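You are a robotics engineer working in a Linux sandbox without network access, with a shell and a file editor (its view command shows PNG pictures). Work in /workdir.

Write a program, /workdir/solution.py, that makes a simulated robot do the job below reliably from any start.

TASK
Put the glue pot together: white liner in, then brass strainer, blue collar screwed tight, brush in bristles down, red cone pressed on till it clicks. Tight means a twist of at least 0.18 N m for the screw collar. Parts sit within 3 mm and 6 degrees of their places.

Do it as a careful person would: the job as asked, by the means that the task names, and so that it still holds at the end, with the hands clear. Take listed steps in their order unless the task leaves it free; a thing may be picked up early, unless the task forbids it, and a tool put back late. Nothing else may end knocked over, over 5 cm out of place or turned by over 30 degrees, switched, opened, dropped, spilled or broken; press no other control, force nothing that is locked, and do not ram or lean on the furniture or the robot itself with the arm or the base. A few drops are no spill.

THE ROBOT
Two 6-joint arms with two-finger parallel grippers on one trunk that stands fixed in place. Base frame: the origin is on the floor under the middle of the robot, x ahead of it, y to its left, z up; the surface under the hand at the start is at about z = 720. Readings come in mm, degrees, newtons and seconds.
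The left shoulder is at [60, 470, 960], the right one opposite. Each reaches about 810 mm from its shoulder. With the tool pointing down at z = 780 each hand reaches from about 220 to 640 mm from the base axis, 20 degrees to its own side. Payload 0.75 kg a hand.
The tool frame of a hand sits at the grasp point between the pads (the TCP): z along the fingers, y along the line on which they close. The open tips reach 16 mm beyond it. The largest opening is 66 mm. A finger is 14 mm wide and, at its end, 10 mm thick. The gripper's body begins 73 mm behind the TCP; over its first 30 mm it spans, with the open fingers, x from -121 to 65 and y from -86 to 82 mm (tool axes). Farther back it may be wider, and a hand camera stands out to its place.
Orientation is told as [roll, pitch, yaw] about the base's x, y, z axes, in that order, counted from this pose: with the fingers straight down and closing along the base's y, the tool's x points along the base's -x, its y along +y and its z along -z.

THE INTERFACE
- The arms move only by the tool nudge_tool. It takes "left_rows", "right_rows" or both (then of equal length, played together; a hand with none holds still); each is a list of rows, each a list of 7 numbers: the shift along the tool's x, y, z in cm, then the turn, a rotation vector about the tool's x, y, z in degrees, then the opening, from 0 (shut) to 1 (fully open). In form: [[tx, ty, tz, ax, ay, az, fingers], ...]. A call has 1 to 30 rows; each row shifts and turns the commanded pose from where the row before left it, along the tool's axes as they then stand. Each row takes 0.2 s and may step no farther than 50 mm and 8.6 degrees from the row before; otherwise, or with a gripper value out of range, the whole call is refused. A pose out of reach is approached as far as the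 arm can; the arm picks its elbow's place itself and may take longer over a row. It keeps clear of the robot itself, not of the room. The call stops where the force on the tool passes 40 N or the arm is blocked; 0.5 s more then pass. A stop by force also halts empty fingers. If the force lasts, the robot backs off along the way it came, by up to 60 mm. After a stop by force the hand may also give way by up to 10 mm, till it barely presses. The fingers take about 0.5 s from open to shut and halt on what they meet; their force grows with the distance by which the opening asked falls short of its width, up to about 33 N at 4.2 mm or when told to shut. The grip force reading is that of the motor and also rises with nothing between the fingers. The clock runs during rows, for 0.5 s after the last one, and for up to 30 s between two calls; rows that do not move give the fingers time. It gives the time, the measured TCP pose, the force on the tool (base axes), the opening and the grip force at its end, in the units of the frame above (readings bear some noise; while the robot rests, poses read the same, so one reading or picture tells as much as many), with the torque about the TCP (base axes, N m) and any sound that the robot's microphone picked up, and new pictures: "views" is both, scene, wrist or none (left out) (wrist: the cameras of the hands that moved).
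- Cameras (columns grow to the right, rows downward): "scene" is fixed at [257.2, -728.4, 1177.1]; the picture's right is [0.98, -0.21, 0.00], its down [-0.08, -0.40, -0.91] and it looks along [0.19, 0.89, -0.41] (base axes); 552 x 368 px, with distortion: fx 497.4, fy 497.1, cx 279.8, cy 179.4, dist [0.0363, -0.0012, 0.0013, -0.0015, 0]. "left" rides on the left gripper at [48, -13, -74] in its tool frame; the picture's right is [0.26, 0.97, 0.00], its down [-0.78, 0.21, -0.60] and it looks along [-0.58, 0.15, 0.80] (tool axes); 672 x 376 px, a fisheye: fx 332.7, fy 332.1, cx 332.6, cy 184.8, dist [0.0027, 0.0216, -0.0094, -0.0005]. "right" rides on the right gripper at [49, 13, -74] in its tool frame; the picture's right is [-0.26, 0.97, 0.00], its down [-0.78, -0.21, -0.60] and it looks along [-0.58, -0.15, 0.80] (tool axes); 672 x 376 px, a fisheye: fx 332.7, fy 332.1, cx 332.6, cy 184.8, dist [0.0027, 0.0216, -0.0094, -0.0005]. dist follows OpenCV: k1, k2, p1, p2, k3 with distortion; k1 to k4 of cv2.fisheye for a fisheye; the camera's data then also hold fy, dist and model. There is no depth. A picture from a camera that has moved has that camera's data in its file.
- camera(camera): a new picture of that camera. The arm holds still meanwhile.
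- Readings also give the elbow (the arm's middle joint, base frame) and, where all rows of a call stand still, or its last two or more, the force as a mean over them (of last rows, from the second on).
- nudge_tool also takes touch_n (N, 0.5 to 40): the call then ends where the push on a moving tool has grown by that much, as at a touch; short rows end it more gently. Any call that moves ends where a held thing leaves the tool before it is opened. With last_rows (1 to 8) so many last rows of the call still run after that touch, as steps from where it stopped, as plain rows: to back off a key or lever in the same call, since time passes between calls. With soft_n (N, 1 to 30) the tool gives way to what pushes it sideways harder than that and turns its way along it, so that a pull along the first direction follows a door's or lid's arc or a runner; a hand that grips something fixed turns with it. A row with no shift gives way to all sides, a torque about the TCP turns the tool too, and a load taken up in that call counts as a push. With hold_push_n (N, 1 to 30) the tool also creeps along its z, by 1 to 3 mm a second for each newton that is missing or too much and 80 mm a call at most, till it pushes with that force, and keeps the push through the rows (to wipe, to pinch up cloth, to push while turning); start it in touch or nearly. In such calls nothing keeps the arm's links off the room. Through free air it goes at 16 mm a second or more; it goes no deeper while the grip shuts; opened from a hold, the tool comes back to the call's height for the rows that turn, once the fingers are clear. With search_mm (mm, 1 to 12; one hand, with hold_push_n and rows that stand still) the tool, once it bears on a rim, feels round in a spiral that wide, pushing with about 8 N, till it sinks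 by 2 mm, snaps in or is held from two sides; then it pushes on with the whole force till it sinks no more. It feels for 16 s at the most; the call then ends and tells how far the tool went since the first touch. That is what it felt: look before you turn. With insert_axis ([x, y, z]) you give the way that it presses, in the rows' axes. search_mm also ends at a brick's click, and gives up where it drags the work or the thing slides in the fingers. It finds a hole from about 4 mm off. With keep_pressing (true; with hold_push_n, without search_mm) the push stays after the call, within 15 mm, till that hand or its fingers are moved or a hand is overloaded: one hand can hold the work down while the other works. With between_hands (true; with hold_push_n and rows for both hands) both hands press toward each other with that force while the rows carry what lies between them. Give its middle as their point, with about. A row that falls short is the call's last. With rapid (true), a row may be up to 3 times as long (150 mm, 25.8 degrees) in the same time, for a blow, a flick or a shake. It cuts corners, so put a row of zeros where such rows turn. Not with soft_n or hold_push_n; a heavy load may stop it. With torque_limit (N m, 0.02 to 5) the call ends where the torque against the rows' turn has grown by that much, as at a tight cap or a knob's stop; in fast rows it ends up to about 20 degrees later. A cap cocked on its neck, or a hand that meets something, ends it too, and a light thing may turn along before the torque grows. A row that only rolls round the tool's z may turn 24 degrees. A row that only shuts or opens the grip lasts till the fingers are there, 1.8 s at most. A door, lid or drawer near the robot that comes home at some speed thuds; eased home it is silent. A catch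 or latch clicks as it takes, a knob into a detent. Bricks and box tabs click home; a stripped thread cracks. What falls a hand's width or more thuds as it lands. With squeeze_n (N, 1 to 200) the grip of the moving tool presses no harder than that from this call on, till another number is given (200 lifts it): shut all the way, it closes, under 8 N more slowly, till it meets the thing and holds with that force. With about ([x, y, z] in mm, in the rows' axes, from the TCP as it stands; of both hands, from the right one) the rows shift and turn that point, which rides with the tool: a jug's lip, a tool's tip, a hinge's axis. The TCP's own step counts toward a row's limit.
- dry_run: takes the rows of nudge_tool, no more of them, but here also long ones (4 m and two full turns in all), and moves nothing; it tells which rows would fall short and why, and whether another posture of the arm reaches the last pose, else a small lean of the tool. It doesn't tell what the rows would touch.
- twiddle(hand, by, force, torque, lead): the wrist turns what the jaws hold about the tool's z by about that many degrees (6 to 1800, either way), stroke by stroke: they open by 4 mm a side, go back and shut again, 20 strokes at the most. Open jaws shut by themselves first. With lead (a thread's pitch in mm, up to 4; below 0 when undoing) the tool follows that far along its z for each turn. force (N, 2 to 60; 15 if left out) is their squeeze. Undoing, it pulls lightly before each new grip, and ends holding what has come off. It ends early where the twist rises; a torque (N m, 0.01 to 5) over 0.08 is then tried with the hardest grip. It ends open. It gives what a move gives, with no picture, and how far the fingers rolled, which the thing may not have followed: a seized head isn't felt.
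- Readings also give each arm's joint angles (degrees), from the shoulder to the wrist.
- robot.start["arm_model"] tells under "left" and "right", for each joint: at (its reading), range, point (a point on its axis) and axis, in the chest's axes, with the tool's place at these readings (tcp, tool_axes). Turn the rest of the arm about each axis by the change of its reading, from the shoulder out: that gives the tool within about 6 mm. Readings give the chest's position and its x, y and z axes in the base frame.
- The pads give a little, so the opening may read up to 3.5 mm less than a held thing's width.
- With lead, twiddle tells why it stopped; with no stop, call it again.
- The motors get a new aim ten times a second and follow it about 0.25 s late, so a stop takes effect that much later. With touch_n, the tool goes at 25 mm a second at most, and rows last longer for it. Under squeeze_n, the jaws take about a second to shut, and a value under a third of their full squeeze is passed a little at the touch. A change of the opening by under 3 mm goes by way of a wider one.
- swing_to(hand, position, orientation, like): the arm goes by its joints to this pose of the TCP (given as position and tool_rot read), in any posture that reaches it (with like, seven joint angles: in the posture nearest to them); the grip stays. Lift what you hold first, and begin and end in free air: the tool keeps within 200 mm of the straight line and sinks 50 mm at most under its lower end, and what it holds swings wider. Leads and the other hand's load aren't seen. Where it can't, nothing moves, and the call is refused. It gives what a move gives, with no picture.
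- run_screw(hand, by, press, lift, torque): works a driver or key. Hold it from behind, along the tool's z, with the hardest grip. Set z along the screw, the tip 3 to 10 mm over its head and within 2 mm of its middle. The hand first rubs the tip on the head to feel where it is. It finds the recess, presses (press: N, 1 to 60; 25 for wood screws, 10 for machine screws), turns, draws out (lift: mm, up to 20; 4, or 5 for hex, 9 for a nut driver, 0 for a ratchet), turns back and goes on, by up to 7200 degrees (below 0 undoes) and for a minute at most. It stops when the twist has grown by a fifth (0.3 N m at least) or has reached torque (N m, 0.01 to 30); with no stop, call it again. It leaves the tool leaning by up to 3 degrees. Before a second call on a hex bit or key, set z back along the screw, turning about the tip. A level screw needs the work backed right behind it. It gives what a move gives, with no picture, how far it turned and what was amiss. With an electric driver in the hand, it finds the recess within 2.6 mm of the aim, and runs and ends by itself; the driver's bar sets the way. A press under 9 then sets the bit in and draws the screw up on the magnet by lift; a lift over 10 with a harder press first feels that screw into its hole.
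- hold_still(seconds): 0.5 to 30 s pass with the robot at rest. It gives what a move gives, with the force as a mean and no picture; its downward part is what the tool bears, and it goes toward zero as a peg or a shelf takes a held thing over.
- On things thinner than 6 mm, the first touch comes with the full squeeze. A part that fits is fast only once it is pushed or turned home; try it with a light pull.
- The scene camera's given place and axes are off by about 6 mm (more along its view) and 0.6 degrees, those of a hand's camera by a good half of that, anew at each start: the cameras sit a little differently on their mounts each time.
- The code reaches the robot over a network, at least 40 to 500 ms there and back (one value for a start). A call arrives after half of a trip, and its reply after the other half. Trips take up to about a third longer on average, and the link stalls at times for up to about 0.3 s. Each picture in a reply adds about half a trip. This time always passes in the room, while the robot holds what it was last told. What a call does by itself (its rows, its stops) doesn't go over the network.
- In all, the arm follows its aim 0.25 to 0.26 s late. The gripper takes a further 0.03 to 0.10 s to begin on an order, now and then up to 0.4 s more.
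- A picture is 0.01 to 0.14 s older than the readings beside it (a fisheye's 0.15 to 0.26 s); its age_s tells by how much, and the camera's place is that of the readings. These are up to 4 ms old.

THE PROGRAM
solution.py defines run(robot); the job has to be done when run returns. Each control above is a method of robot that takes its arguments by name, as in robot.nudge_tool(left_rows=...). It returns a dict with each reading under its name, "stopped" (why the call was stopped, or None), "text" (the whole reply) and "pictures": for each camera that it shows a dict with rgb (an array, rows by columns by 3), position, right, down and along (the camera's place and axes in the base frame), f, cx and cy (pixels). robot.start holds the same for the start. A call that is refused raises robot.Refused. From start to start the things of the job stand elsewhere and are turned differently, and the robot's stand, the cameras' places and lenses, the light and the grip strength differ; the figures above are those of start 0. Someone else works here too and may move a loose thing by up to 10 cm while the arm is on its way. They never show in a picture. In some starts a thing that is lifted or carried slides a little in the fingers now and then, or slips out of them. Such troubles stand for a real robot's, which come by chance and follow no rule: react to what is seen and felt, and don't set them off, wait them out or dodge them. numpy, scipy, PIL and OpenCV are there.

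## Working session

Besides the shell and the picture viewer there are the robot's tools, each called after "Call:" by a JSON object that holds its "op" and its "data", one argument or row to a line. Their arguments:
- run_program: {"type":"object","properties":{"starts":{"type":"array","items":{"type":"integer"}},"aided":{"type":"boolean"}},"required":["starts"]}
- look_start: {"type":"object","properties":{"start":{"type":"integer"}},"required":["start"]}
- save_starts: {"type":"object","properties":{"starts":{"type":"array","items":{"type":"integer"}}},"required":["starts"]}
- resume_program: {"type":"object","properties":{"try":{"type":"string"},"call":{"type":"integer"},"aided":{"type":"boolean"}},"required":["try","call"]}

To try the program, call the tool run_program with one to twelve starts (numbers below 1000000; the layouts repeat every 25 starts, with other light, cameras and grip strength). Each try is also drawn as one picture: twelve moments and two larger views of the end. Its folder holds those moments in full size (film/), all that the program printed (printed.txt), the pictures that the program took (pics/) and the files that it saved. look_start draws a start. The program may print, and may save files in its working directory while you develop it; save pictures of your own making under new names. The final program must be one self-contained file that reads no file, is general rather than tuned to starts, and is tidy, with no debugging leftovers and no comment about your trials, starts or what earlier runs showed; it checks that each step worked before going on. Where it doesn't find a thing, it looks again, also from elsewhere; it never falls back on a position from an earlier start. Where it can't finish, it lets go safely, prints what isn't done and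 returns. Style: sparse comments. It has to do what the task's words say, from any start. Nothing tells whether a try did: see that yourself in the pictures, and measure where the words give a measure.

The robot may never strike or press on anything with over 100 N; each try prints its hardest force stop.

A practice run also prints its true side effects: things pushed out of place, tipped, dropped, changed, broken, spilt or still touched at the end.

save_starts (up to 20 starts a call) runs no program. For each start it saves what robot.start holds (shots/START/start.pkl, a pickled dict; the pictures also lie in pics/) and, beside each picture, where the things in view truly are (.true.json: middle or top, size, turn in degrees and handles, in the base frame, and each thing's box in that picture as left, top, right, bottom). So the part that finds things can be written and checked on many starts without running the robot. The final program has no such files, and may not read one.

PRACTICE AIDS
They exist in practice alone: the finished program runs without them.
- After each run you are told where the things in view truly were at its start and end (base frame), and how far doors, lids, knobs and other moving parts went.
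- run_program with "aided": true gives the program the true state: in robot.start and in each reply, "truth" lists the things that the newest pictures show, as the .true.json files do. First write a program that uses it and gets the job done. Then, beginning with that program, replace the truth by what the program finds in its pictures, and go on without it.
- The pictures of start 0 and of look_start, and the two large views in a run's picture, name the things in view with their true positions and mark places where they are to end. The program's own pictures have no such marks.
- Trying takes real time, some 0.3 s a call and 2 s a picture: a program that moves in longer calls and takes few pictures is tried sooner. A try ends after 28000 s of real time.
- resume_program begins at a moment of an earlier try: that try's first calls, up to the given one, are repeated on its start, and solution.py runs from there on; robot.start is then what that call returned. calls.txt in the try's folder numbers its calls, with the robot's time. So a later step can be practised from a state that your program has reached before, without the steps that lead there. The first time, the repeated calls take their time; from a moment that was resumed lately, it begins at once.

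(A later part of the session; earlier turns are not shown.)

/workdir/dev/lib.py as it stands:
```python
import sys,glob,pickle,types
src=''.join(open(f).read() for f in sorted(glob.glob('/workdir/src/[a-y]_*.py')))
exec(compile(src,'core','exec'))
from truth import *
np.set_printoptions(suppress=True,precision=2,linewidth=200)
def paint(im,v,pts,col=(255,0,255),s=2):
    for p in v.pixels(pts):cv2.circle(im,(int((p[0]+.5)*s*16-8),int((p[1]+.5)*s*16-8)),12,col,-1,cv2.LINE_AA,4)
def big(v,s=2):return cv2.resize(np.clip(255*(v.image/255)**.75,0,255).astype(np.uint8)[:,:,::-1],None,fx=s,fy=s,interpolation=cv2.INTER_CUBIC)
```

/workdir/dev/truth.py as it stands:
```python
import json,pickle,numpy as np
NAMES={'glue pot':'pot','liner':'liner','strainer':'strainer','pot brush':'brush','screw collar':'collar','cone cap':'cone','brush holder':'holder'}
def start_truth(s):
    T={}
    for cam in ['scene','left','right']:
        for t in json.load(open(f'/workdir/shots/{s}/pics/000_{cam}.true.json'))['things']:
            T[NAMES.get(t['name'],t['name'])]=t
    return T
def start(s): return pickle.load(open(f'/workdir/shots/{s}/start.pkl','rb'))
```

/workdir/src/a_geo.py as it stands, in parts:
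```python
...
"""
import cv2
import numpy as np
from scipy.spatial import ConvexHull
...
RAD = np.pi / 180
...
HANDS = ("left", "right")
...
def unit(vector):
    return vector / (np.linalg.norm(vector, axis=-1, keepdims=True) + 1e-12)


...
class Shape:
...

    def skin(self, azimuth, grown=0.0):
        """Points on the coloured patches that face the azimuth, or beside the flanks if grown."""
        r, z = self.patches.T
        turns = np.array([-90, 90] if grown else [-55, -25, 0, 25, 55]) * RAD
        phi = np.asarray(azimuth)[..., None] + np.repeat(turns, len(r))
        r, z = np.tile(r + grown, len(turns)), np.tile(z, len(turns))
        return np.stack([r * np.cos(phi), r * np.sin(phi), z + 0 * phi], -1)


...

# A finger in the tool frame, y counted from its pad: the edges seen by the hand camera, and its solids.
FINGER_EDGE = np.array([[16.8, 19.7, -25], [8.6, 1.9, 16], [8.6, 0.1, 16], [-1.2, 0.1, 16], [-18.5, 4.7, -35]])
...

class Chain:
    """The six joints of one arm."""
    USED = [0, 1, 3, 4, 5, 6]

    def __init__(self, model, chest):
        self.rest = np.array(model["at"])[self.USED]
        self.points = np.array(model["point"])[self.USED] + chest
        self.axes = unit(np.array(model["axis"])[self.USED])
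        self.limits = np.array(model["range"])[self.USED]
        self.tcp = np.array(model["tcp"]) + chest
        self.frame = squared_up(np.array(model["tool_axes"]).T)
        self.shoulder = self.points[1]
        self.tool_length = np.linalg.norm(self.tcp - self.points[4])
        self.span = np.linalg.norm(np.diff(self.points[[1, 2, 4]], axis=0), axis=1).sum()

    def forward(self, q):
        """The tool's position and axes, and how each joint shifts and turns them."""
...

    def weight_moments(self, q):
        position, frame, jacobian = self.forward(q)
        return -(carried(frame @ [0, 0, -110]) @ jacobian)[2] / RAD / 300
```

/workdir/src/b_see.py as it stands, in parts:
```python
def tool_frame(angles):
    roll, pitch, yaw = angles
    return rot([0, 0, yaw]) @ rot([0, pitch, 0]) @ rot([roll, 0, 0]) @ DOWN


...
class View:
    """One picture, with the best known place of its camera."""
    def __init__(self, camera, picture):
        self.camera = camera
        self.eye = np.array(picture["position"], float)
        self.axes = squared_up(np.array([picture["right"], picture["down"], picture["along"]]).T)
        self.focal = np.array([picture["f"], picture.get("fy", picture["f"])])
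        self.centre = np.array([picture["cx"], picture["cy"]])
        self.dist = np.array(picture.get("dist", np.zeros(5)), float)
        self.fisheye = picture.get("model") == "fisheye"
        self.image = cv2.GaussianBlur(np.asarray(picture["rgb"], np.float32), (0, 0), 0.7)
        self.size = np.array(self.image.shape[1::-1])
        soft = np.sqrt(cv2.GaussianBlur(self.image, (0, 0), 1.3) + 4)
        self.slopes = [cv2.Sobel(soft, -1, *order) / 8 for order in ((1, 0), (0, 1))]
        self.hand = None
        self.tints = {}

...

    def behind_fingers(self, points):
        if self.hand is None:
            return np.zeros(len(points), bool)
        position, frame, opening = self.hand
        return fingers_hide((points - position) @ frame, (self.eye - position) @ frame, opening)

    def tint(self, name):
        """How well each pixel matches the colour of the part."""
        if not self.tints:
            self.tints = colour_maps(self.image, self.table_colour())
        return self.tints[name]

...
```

View /workdir/dev/a.png

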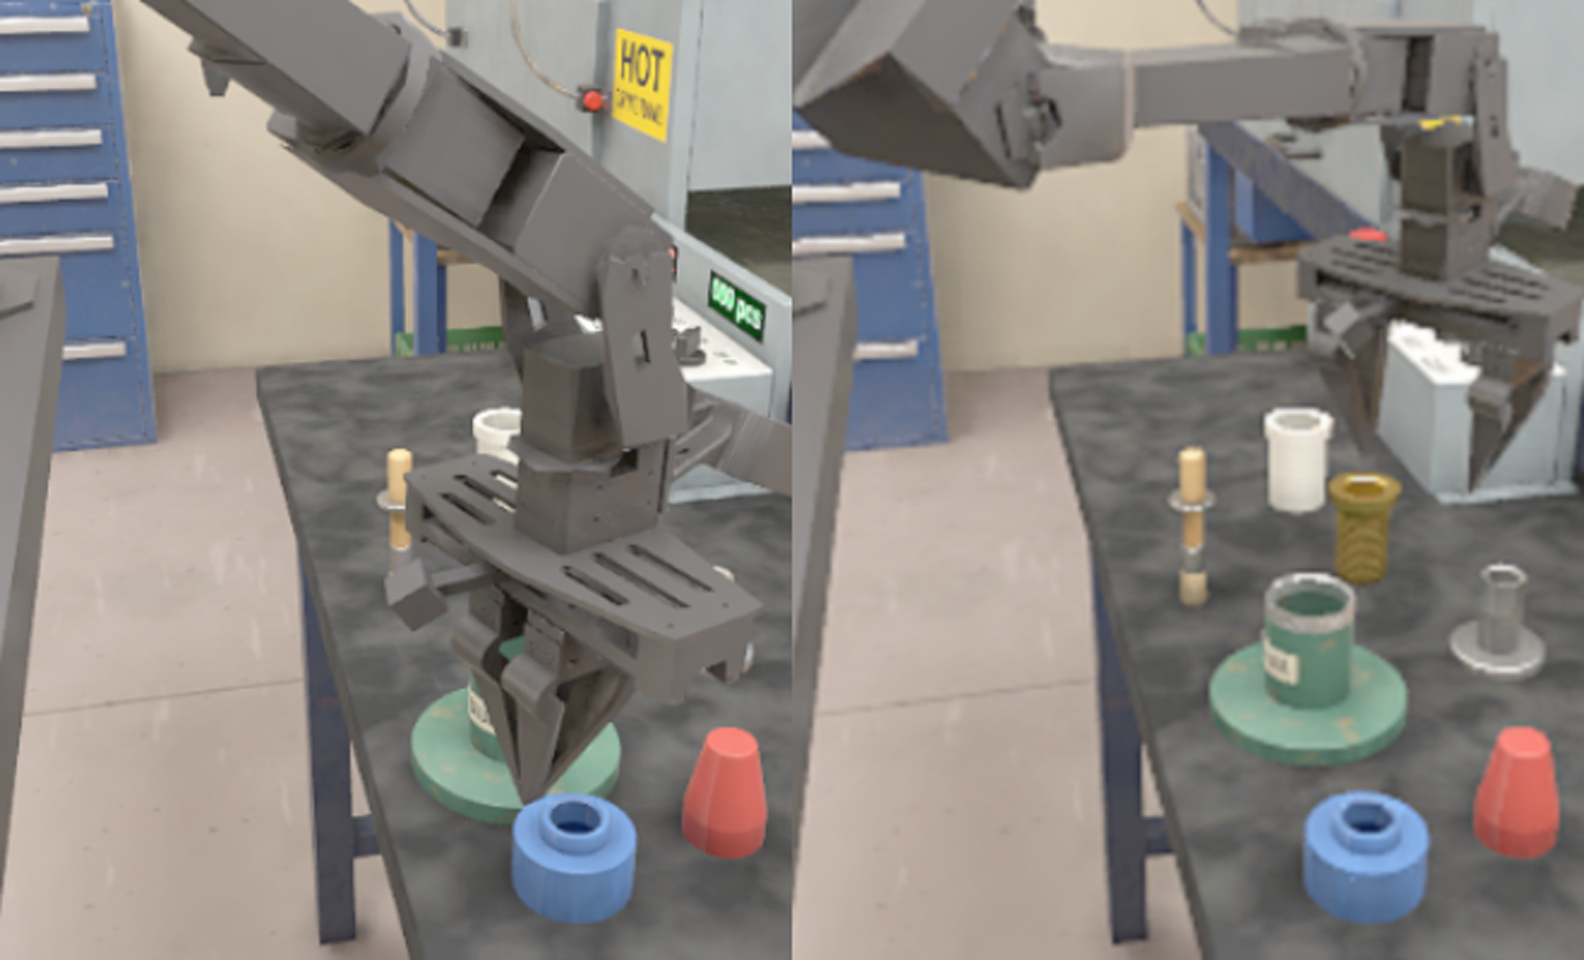

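```bash
cd /workdir; ls runs/006_start0/pics | head -8; head -5 runs/006_start0/calls.txt | cut -c1-300; python - <<'E'
import pickle,numpy as np
L=pickle.load(open('/workdir/runs/006_start0/log.pkl','rb'))
for e in L:
    if e['tag'] in('touch','push'):print(e['r']['text']);print(e['r'].keys(),repr(e['r']['stopped']));print()
st=pickle.load(open('/workdir/shots/0/start.pkl','rb'));print(st.keys());print(st['arm_model'])
E
python - <<'E'
import sys;sys.path.insert(0,'/workdir/dev')
from lib import *
for s in(0,1,7,13):
  st=start(s);print(st['chest position'],st['chest axes'],st['left_position'],st['right_position'])
  for h in HANDS:
    v=View(h,st['pictures'][h]);p=np.array(st[h+'_position']);R=tool_frame(st[h+'_tool_rot']);print(s,h,(v.eye-p)@R,np.round(R.T@v.axes,4).T.tolist())
  print(st['pictures']['scene']['position'],st['pictures']['scene']['along'])
E
```

```text
000_left.json
000_left.png
000_right.json
000_right.png
000_scene.json
000_scene.png
115_right.json
115_right.png
1 2.5 s nudge_tool
2 4.5 s nudge_tool
3 5.4 s nudge_tool
4 6.3 s nudge_tool
5 7.2 s nudge_tool
time: 163.0
left_position: [330.7, 300.4, 1047.7]
left_tool_rot: [-0.6, 0.6, 0.0]
left_wrist_force: [1.9, -2.0, 2.5]
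left_wrist_torque: [0.15, 0.13, 0.06]
left_opening: 66.2
left_finger_force: 0.1
left_joint angles: [31.5, -7.4, 0.0, 100.8, 0.8, 86.8, 31.4]
left_elbow: [78.3, 459.1, 1268.0]
right_position: [401.0, -329.4, 754.8]
right_tool_rot: [0.9, -0.3, 22.0]
right_wrist_force: [3.3, 0.1, -3.0]
right_wrist_torque: [0.08, -0.17, -0.04]
right_opening: 0.0
right_finger_force: 23.9
right_joint angles: [21.9, 27.7, 0.0, 116.5, 1.6, 35.5, -1.5]
right_elbow: [239.2, -399.1, 1199.6]
right joints allow a turn about the tool's z of: [170.0, -170.0]
chest position: [0.1, 0.2, 960.1]
chest axes: [[1.0, 0.0, 0.0], [0.0, 1.0, 0.0], [0.0, 0.0, 1.0]]
stopped in row 5 (right hand): the force on the tool changed by as much as was asked; the commanded pose now lies on the row's line, as far along as the tool got
dict_keys(['stopped', 'text', 'time', 'left_position', 'left_tool_rot', 'left_wrist_force', 'left_wrist_torque', 'left_opening', 'left_finger_force', 'left_joint angles', 'left_elbow', 'right_position', 'right_tool_rot', 'right_wrist_force', 'right_wrist_torque', 'right_opening', 'right_finger_force', 'right_joint angles', 'right_elbow', "right joints allow a turn about the tool's z of", 'chest position', 'chest axes', 'stopped in row 5 (right hand)', 'truth', 'pictures']) "stopped in row 5 (right hand): the force on the tool changed by as much as was asked; the commanded pose now lies on the row's line, as far along as the tool got"

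time: 169.5
left_position: [330.5, 300.6, 1047.1]
left_tool_rot: [-0.6, 0.6, 0.0]
left_wrist_force: [0.8, -1.3, 1.8]
left_wrist_torque: [0.1, 0.07, 0.02]
left_opening: 66.2
left_finger_force: 0.1
left_joint angles: [31.5, -7.4, 0.0, 100.9, 0.9, 86.8, 31.4]
left_elbow: [76.4, 458.1, 1267.7]
right_position: [400.3, -330.5, 736.1]
right_tool_rot: [0.3, -0.2, 22.0]
right_wrist_force: [-4.5, 0.0, 2.8]
right_wrist_torque: [0.07, -0.13, 0.04]
right_opening: 0.0
right_finger_force: 23.9
right_joint angles: [22.1, 30.7, 0.0, 116.4, 0.6, 32.8, -0.4]
right_elbow: [249.8, -394.3, 1188.0]
right joints allow a turn about the tool's z of: [170.0, -170.0]
chest position: [0.0, 0.2, 960.1]
chest axes: [[1.0, 0.0, 0.0001], [0.0, 1.0, 0.0], [-0.0001, 0.0, 1.0]]
stopped in row 12 (right hand): the force on the tool changed by as much as was asked; the commanded pose now lies on the row's line, as far along as the tool got
dict_keys(['stopped', 'text', 'time', 'left_position', 'left_tool_rot', 'left_wrist_force', 'left_wrist_torque', 'left_opening', 'left_finger_force', 'left_joint angles', 'left_elbow', 'right_position', 'right_tool_rot', 'right_wrist_force', 'right_wrist_torque', 'right_opening', 'right_finger_force', 'right_joint angles', 'right_elbow', "right joints allow a turn about the tool's z of", 'chest position', 'chest axes', 'stopped in row 12 (right hand)', 'truth', 'pictures']) "stopped in row 12 (right hand): the force on the tool changed by as much as was asked; the commanded pose now lies on the row's line, as far along as the tool got"

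time: 175.8
left_position: [330.4, 300.7, 1047.0]
left_tool_rot: [-0.6, 0.6, 0.0]
left_wrist_force: [0.4, -0.9, 0.4]
left_mean force: [0.9, -0.71, 0.67]
left_wrist_torque: [0.1, 0.04, 0.02]
left_opening: 66.2
left_finger_force: 0.1
left_joint angles: [31.5, -7.4, 0.0, 100.9, 0.9, 86.7, 31.4]
left_elbow: [76.4, 458.1, 1267.7]
right_position: [402.1, -329.2, 736.2]
right_tool_rot: [0.3, -0.8, 21.9]
right_wrist_force: [-6.5, -3.9, 20.4]
right_mean force: [-0.32, -0.54, 5.81]
right_wrist_torque: [-0.16, 0.48, -0.05]
right_opening: 0.0
right_finger_force: 23.3
right_joint angles: [22.2, 30.7, 0.0, 116.4, 0.6, 32.2, -0.2]
right_elbow: [248.3, -394.2, 1186.7]
right joints allow a turn about the tool's z of: [170.0, -170.0]
chest position: [-0.2, 0.3, 960.1]
chest axes: [[1.0, 0.0, 0.0004], [0.0, 1.0, -0.0001], [-0.0004, 0.0001, 1.0]]
dict_keys(['stopped', 'text', 'time', 'left_position', 'left_tool_rot', 'left_wrist_force', 'left_mean force', 'left_wrist_torque', 'left_opening', 'left_finger_force', 'left_joint angles', 'left_elbow', 'right_position', 'right_tool_rot', 'right_wrist_force', 'right_mean force', 'right_wrist_torque', 'right_opening', 'right_finger_force', 'right_joint angles', 'right_elbow', "right joints allow a turn about the tool's z of", 'chest position', 'chest axes', 'truth', 'pictures']) None

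dict_keys(['stopped', 'text', 'time', 'left_position', 'left_tool_rot', 'left_wrist_force', 'left_wrist_torque', 'left_opening', 'left_finger_force', 'left_joint angles', 'left_elbow', 'right_position', 'right_tool_rot', 'right_wrist_force', 'right_wrist_torque', 'right_opening', 'right_finger_force', 'right_joint angles', 'right_elbow', 'chest position', 'chest axes', 'pictures', 'arm_model'])
{'left': {'at': [52.47, 19.66, 0.0, 70.44, -0.06, 90.74, 52.37], 'range': [[-175.0, 175.0], [-104.0, 70.0], [0.0, 0.0], [2.0, 178.0], [-175.0, 175.0], [-105.0, 126.0], [-175.0, 175.0]], 'point': [[60.0, 470.0, -48.1], [60.0, 470.0, 0.0], [60.0, 470.0, 0.0], [155.7, 345.5, 262.5], [277.5, 186.9, 262.2], [338.4, 107.6, 262.0], [337.6, 108.9, 157.3]], 'axis': [[0.0, 0.0, -1.0], [0.793, 0.6092, 0.0], [0.0, 0.0, 0.0], [0.793, 0.6092, 0.0], [-0.6092, 0.793, 0.0016], [0.793, 0.6092, 0.001], [0.0081, -0.0122, 0.9999]], 'slides': [False, False, False, False, False, False, False], 'tcp': [336.9, 110.0, 62.3], 'tool_axes': [[-1.0, 0.0007, 0.0073], [0.0008, 0.9999, 0.0121], [-0.0073, 0.0122, -0.9999]]}, 'right': {'at': [41.01, 9.26, 0.0, 85.26, 0.05, 86.09, 40.91], 'range': [[-175.0, 175.0], [-104.0, 70.0], [0.0, 0.0], [2.0, 178.0], [-175.0, 175.0], [-105.0, 126.0], [-175.0, 175.0]], 'point': [[60.0, -470.0, -48.0], [60.0, -470.0, 0.0], [60.0, -470.0, 0.0], [140.8, -399.8, 286.5], [291.2, -268.9, 270.8], [366.5, -203.5, 262.9], [365.5, -204.2, 158.1]], 'axis': [[0.0, 0.0, 1.0], [-0.6562, 0.7546, 0.0], [0.0, 0.0, 0.0], [-0.6562, 0.7546, 0.0], [0.7522, 0.6542, -0.0788], [-0.6561, 0.7546, 0.0009], [-0.0086, -0.0063, -0.9999]], 'slides': [False, False, False, False, False, False, False], 'tcp': [364.8, -204.8, 63.1], 'tool_axes': [[-1.0, -0.0009, 0.0079], [-0.0009, 1.0, -0.0063], [-0.0079, -0.0063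, -1.0]]}}
[0.1, 0.2, 960.1] [[1.0, -0.0002, 0.0], [0.0002, 1.0, 0.0], [0.0, 0.0, 1.0]] [336.9, 110.0, 1022.3] [364.8, -205.0, 1023.0]
0 left [ 47.8  -12.57 -74.73] [[0.2559, 0.9667, 0.0004], [-0.7764, 0.2058, -0.5957], [-0.576, 0.1521, 0.8032]]
0 right [ 47.95  12.48 -73.97] [[-0.256, 0.9667, -0.0003], [-0.7754, -0.2055, -0.5972], [-0.5773, -0.1526, 0.8021]]
[ 257.2 -728.4 1177.1] [ 0.19  0.89 -0.41]
[-0.1, 0.2, 959.9] [[1.0, -0.0002, 0.0], [0.0002, 1.0, 0.0], [0.0, 0.0, 1.0]] [393.7, 266.2, 986.2] [336.2, -110.1, 1003.9]
1 left [ 49.17 -12.06 -75.08] [[0.2572, 0.9664, -0.0019], [-0.7764, 0.2055, -0.5958], [-0.5754, 0.1547, 0.8031]]
1 right [ 48.22  13.4  -73.93] [[-0.2547, 0.967, -0.0009], [-0.7771, -0.2052, -0.595], [-0.5755, -0.1508, 0.8038]]
[ -82.3 -516.6 1153.7] [ 0.56  0.75 -0.35]
[0.0, 0.1, 959.9] [[1.0, -0.0002, 0.0], [0.0002, 1.0, 0.0], [0.0, 0.0, 1.0]] [374.1, 284.0, 1046.4] [350.4, -50.7, 1001.5]
7 left [ 49.63 -12.79 -75.04] [[0.2564, 0.9666, -0.002], [-0.7754, 0.2044, -0.5975], [-0.5771, 0.1548, 0.8019]]
7 right [ 49.02  13.88 -73.85] [[-0.257, 0.9664, -0.0022], [-0.7746, -0.2073, -0.5975], [-0.5779, -0.1518, 0.8019]]
[ 481.3  835.6 1041.4] [-0.13 -0.97 -0.21]
[0.1, 0.0, 959.9] [[1.0, 0.0, 0.0], [0.0, 1.0, 0.0], [0.0, 0.0, 1.0]] [391.1, 148.3, 968.2] [326.9, -136.0, 995.0]
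13 left [ 49.6  -12.36 -75.24] [[0.2566, 0.9665, -0.0017], [-0.7754, 0.2048, -0.5973], [-0.5769, 0.1546, 0.802]]
13 right [ 48.32  13.83 -73.91] [[-0.2551, 0.9669, -0.0019], [-0.7751, -0.2057, -0.5974], [-0.578, -0.1509, 0.8019]]
[ 886.9 -558.2 1143.5] [-0.62  0.68 -0.38]
```

```bash
cd /workdir; python - <<'E'
import re
s=open('src/a_geo.py').read()
a=s.index('# A finger in the tool frame');b=s.index('class Chain:')
s=s[:a]+'''class Solid:
    """A convex piece of the hand, in the tool frame. A finger's piece has a side and moves with the opening."""

    def __init__(self, corners, side=0):
        corners = np.array(corners, float) * [1, side or 1, 1]
        self.way = np.array([0, side / 2, 0])
        self.planes = np.unique(ConvexHull(corners).equations.round(6), axis=0)
        self.points = np.vstack([np.linspace(a, b, 2 + int(np.linalg.norm(b - a) / 18))
                                 for a, b in combinations(corners, 2) if np.isclose(a, b, atol=20).any()])

    def hides(self, points, eye, opening):
        height = (points - opening * self.way) @ self.planes[:, :3].T + self.planes[:, 3]
        rate = (eye - points) @ self.planes[:, :3].T
        crossing = -height / np.where(np.abs(rate) < 1e-9, 1e-9, rate)
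        enters = np.where(rate < 0, crossing, 0).max(1)
        return np.maximum(enters, 0) < np.where(rate >= 0, crossing, 1).min(1)


FINGER_EDGE = np.array([[16.8, 19.7, -25], [8.6, 1.9, 16], [8.6, 0.1, 16], [-1.2, 0.1, 16], [-18.5, 4.7, -35]])
BLADE = [[9.4, -0.4, 16.8], [9.4, 2.6, 16.8], [-2, -0.4, 16.8], [-2, 2.6, 16.8],
         [25, 5, -55], [24, 34, -55], [-26, 6, -55], [-26, 34, -55]]
KNUCKLE = [[x, y, z] for x, z in ((20, -36), (31, -47), (33, -62), (20, -75), (0, -55)) for y in (4, 37)]
FINGERS = [Solid(corners, side) for corners in (BLADE, KNUCKLE) for side in (-1, 1)]
BODY = [Solid(list(product(*spans))) for spans in (
    ((-42, 36), (-92, 92), (-104, -70)),  # rail
    ((30, 66), (-28, 28), (-92, -60)),  # camera
    ((-123, -25), (-28, 28), (-150, -85)),  # bracket
    ((-32, 32), (-34, 34), (-230, -100)))]  # wrist


def hand_points(opening):
    return np.vstack([solid.points + opening * solid.way for solid in FINGERS + BODY])


'''+s[b:]
s=s.replace('import cv2\nimport numpy','from itertools import combinations, product\n\nimport cv2\nimport numpy')
s=s.replace('''    def skin(self, azimuth''','''    def distance(self, points):
        """How far the points (in the part's frame) are from the part, taken as solid from its foot up."""
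        r, z = np.hypot(points[..., :1], points[..., 1:2]), points[..., 2:]
        gaps = np.stack(np.broadcast_arrays(r - self.r[self.shows], np.maximum(z - self.z[self.shows], -z)))
        return (np.linalg.norm(np.maximum(gaps, 0), axis=0) + np.minimum(gaps.max(0), 0)).min(-1)

    def skin(self, azimuth''')
s=s.replace('''        self.tool_length = np.linalg.norm(self.tcp - self.points[4])
        self.span = np.linalg.norm(np.diff(self.points[[1, 2, 4]], axis=0), axis=1).sum()
''','''        self.wrist = (self.points[4] - self.tcp) @ self.frame
        self.links = np.linalg.norm(np.diff(self.points[[1, 2, 4]], axis=0), axis=1)
        self.senses = np.round([self.axes[0, 2], 1, 1, self.axes[3] @ unit(self.points[4] - self.points[2]),
                                1, self.axes[5] @ self.frame[:, 2]])
''')
s=s.replace('''    def weight_moments(self, q):''','''    def arm_angles(self, wrist):
        """The first three joints for this place of the wrist, but for a constant."""
        (x, y, z), (upper, fore) = wrist - self.shoulder, self.links
        span = np.clip(np.linalg.norm([x, y, z]), 50, upper + fore - 0.1)
        lift = np.arctan2(z, np.hypot(x, y)) + np.arccos((upper ** 2 + span ** 2 - fore ** 2) / (2 * upper * span))
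        bend = np.arccos((upper ** 2 + fore ** 2 - span ** 2) / (2 * upper * fore))
        return np.array([np.arctan2(y, x), -lift, -bend]) / RAD * self.senses[:3]

    def posture(self, position, frame):
        """Rough joint angles for the pose, with the elbow up and the forearm rolled least."""
        q = np.zeros(6)
        q[:3] = self.rest[:3] + self.arm_angles(position + frame @ self.wrist) - self.arm_angles(self.points[4])
        m = self.forward(q)[1].T @ frame
        sense = np.sign(m[0, 2] + 1e-9)
        q[3:] = np.array([np.arctan2(sense * m[1, 2], sense * m[0, 2]), sense * np.arccos(np.clip(m[2, 2], -1, 1)),
                          np.arctan2(sense * m[2, 1], -sense * m[2, 0])]) / RAD * self.senses[3:]
        return q

    def stretch(self, position, frame):
        return np.linalg.norm(position + frame @ self.wrist - self.shoulder)

    def weight_moments(self, q):''')
open('src/a_geo.py','w').write(s)
s=open('src/b_see.py').read()
a=s.index('    def behind_fingers');b=s.index('    def tint(')
s=s[:a]+'''    def behind_hands(self, points):
        hidden = np.zeros(len(points), bool)
        for solids, position, frame, opening in self.hands:
            for solid in solids:
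                hidden |= solid.hides((points - position) @ frame, (self.eye - position) @ frame, opening)
        return hidden

'''+s[b:]
s=s.replace('behind_fingers','behind_hands').replace('self.hand = None','self.hands = []')
open('src/b_see.py','w').write(s)
E
cd dev; cat > h3.py <<'E'
from lib import *
st=start(0)
print(len(hand_points(66)))
for h in HANDS:
    C=Chain(st['arm_model'][h],np.array(st['chest position']));print(C.senses,C.wrist,C.links)
    rng=np.random.default_rng(0)
    for i in range(8):
        q=np.array([30,20,80,0,40,0])+rng.uniform(-1,1,6)*[40,30,40,80,70,160]
        p,R,_=C.forward(q);print(q,C.posture(p,R)-q)
E
python h3.py
```

```text
1150
[-1.  1.  1. -1.  1. -1.] [  -0.04    0.03 -199.72] [305.88 299.96]
[ 40.96   6.19  43.28 -77.36  83.86 132.08] [-0.01  0.02 -0.05 -0.08  0.04 -0.01]
[  38.53   33.77   83.49   69.61   84.22 -159.12] [-0.    0.01 -0.   -0.04  0.06  0.09]
[ 58.59  -7.98  98.37 -51.9   90.85  13.27] [-0.01 -0.01  0.   -0.06 -0.02  0.02]
[ 13.98  15.36  42.27 -60.11  63.89  47.1 ] [-0.01 -0.    0.   -0.07 -0.01  0.03]
[ 39.23  13.02 119.78  76.93  65.98  48.15] [ 0.   -0.   -0.01 -0.11 -0.02  0.12]
[ 45.08  13.34  50.81  35.44  43.55 -60.72] [-0.   -0.01  0.02 -0.01  0.01  0.03]
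[ 28.87  43.37 114.72 -22.75  50.01 -57.  ] [-0.02 -0.    0.   -0.    0.02 -0.  ]
[37.54 10.27 71.33 62.44  1.8  39.42] [ 0.   -0.   -0.01 -2.35 -0.02  2.35]
[1. 1. 1. 1. 1. 1.] [  -0.12    0.04 -199.81] [305.84 300.05]
[ 40.96   6.19  43.28 -77.36  83.86 132.08] [ 0.   -0.05  0.06 -0.07  0.03  0.03]
[  38.53   33.77   83.49   69.61   84.22 -159.12] [ 0.01 -0.04  0.06 -0.03  0.04  0.07]
[ 58.59  -7.98  98.37 -51.9   90.85  13.27] [ 0.01  0.   -0.   -0.06 -0.01  0.01]
[ 13.98  15.36  42.27 -60.11  63.89  47.1 ] [ 0.   -0.   -0.01 -0.06 -0.    0.01]
[ 39.23  13.02 119.78  76.93  65.98  48.15] [ 0.01 -0.    0.01 -0.09 -0.02  0.09]
[ 45.08  13.34  50.81  35.44  43.55 -60.72] [ 0.02 -0.02  0.03 -0.04 -0.01  0.06]
[ 28.87  43.37 114.72 -22.75  50.01 -57.  ] [ 0.02 -0.01  0.02  0.02  0.01  0.01]
[37.54 10.27 71.33 62.44  1.8  39.42] [ 0.01  0.    0.01 -1.97 -0.02  1.97]
```

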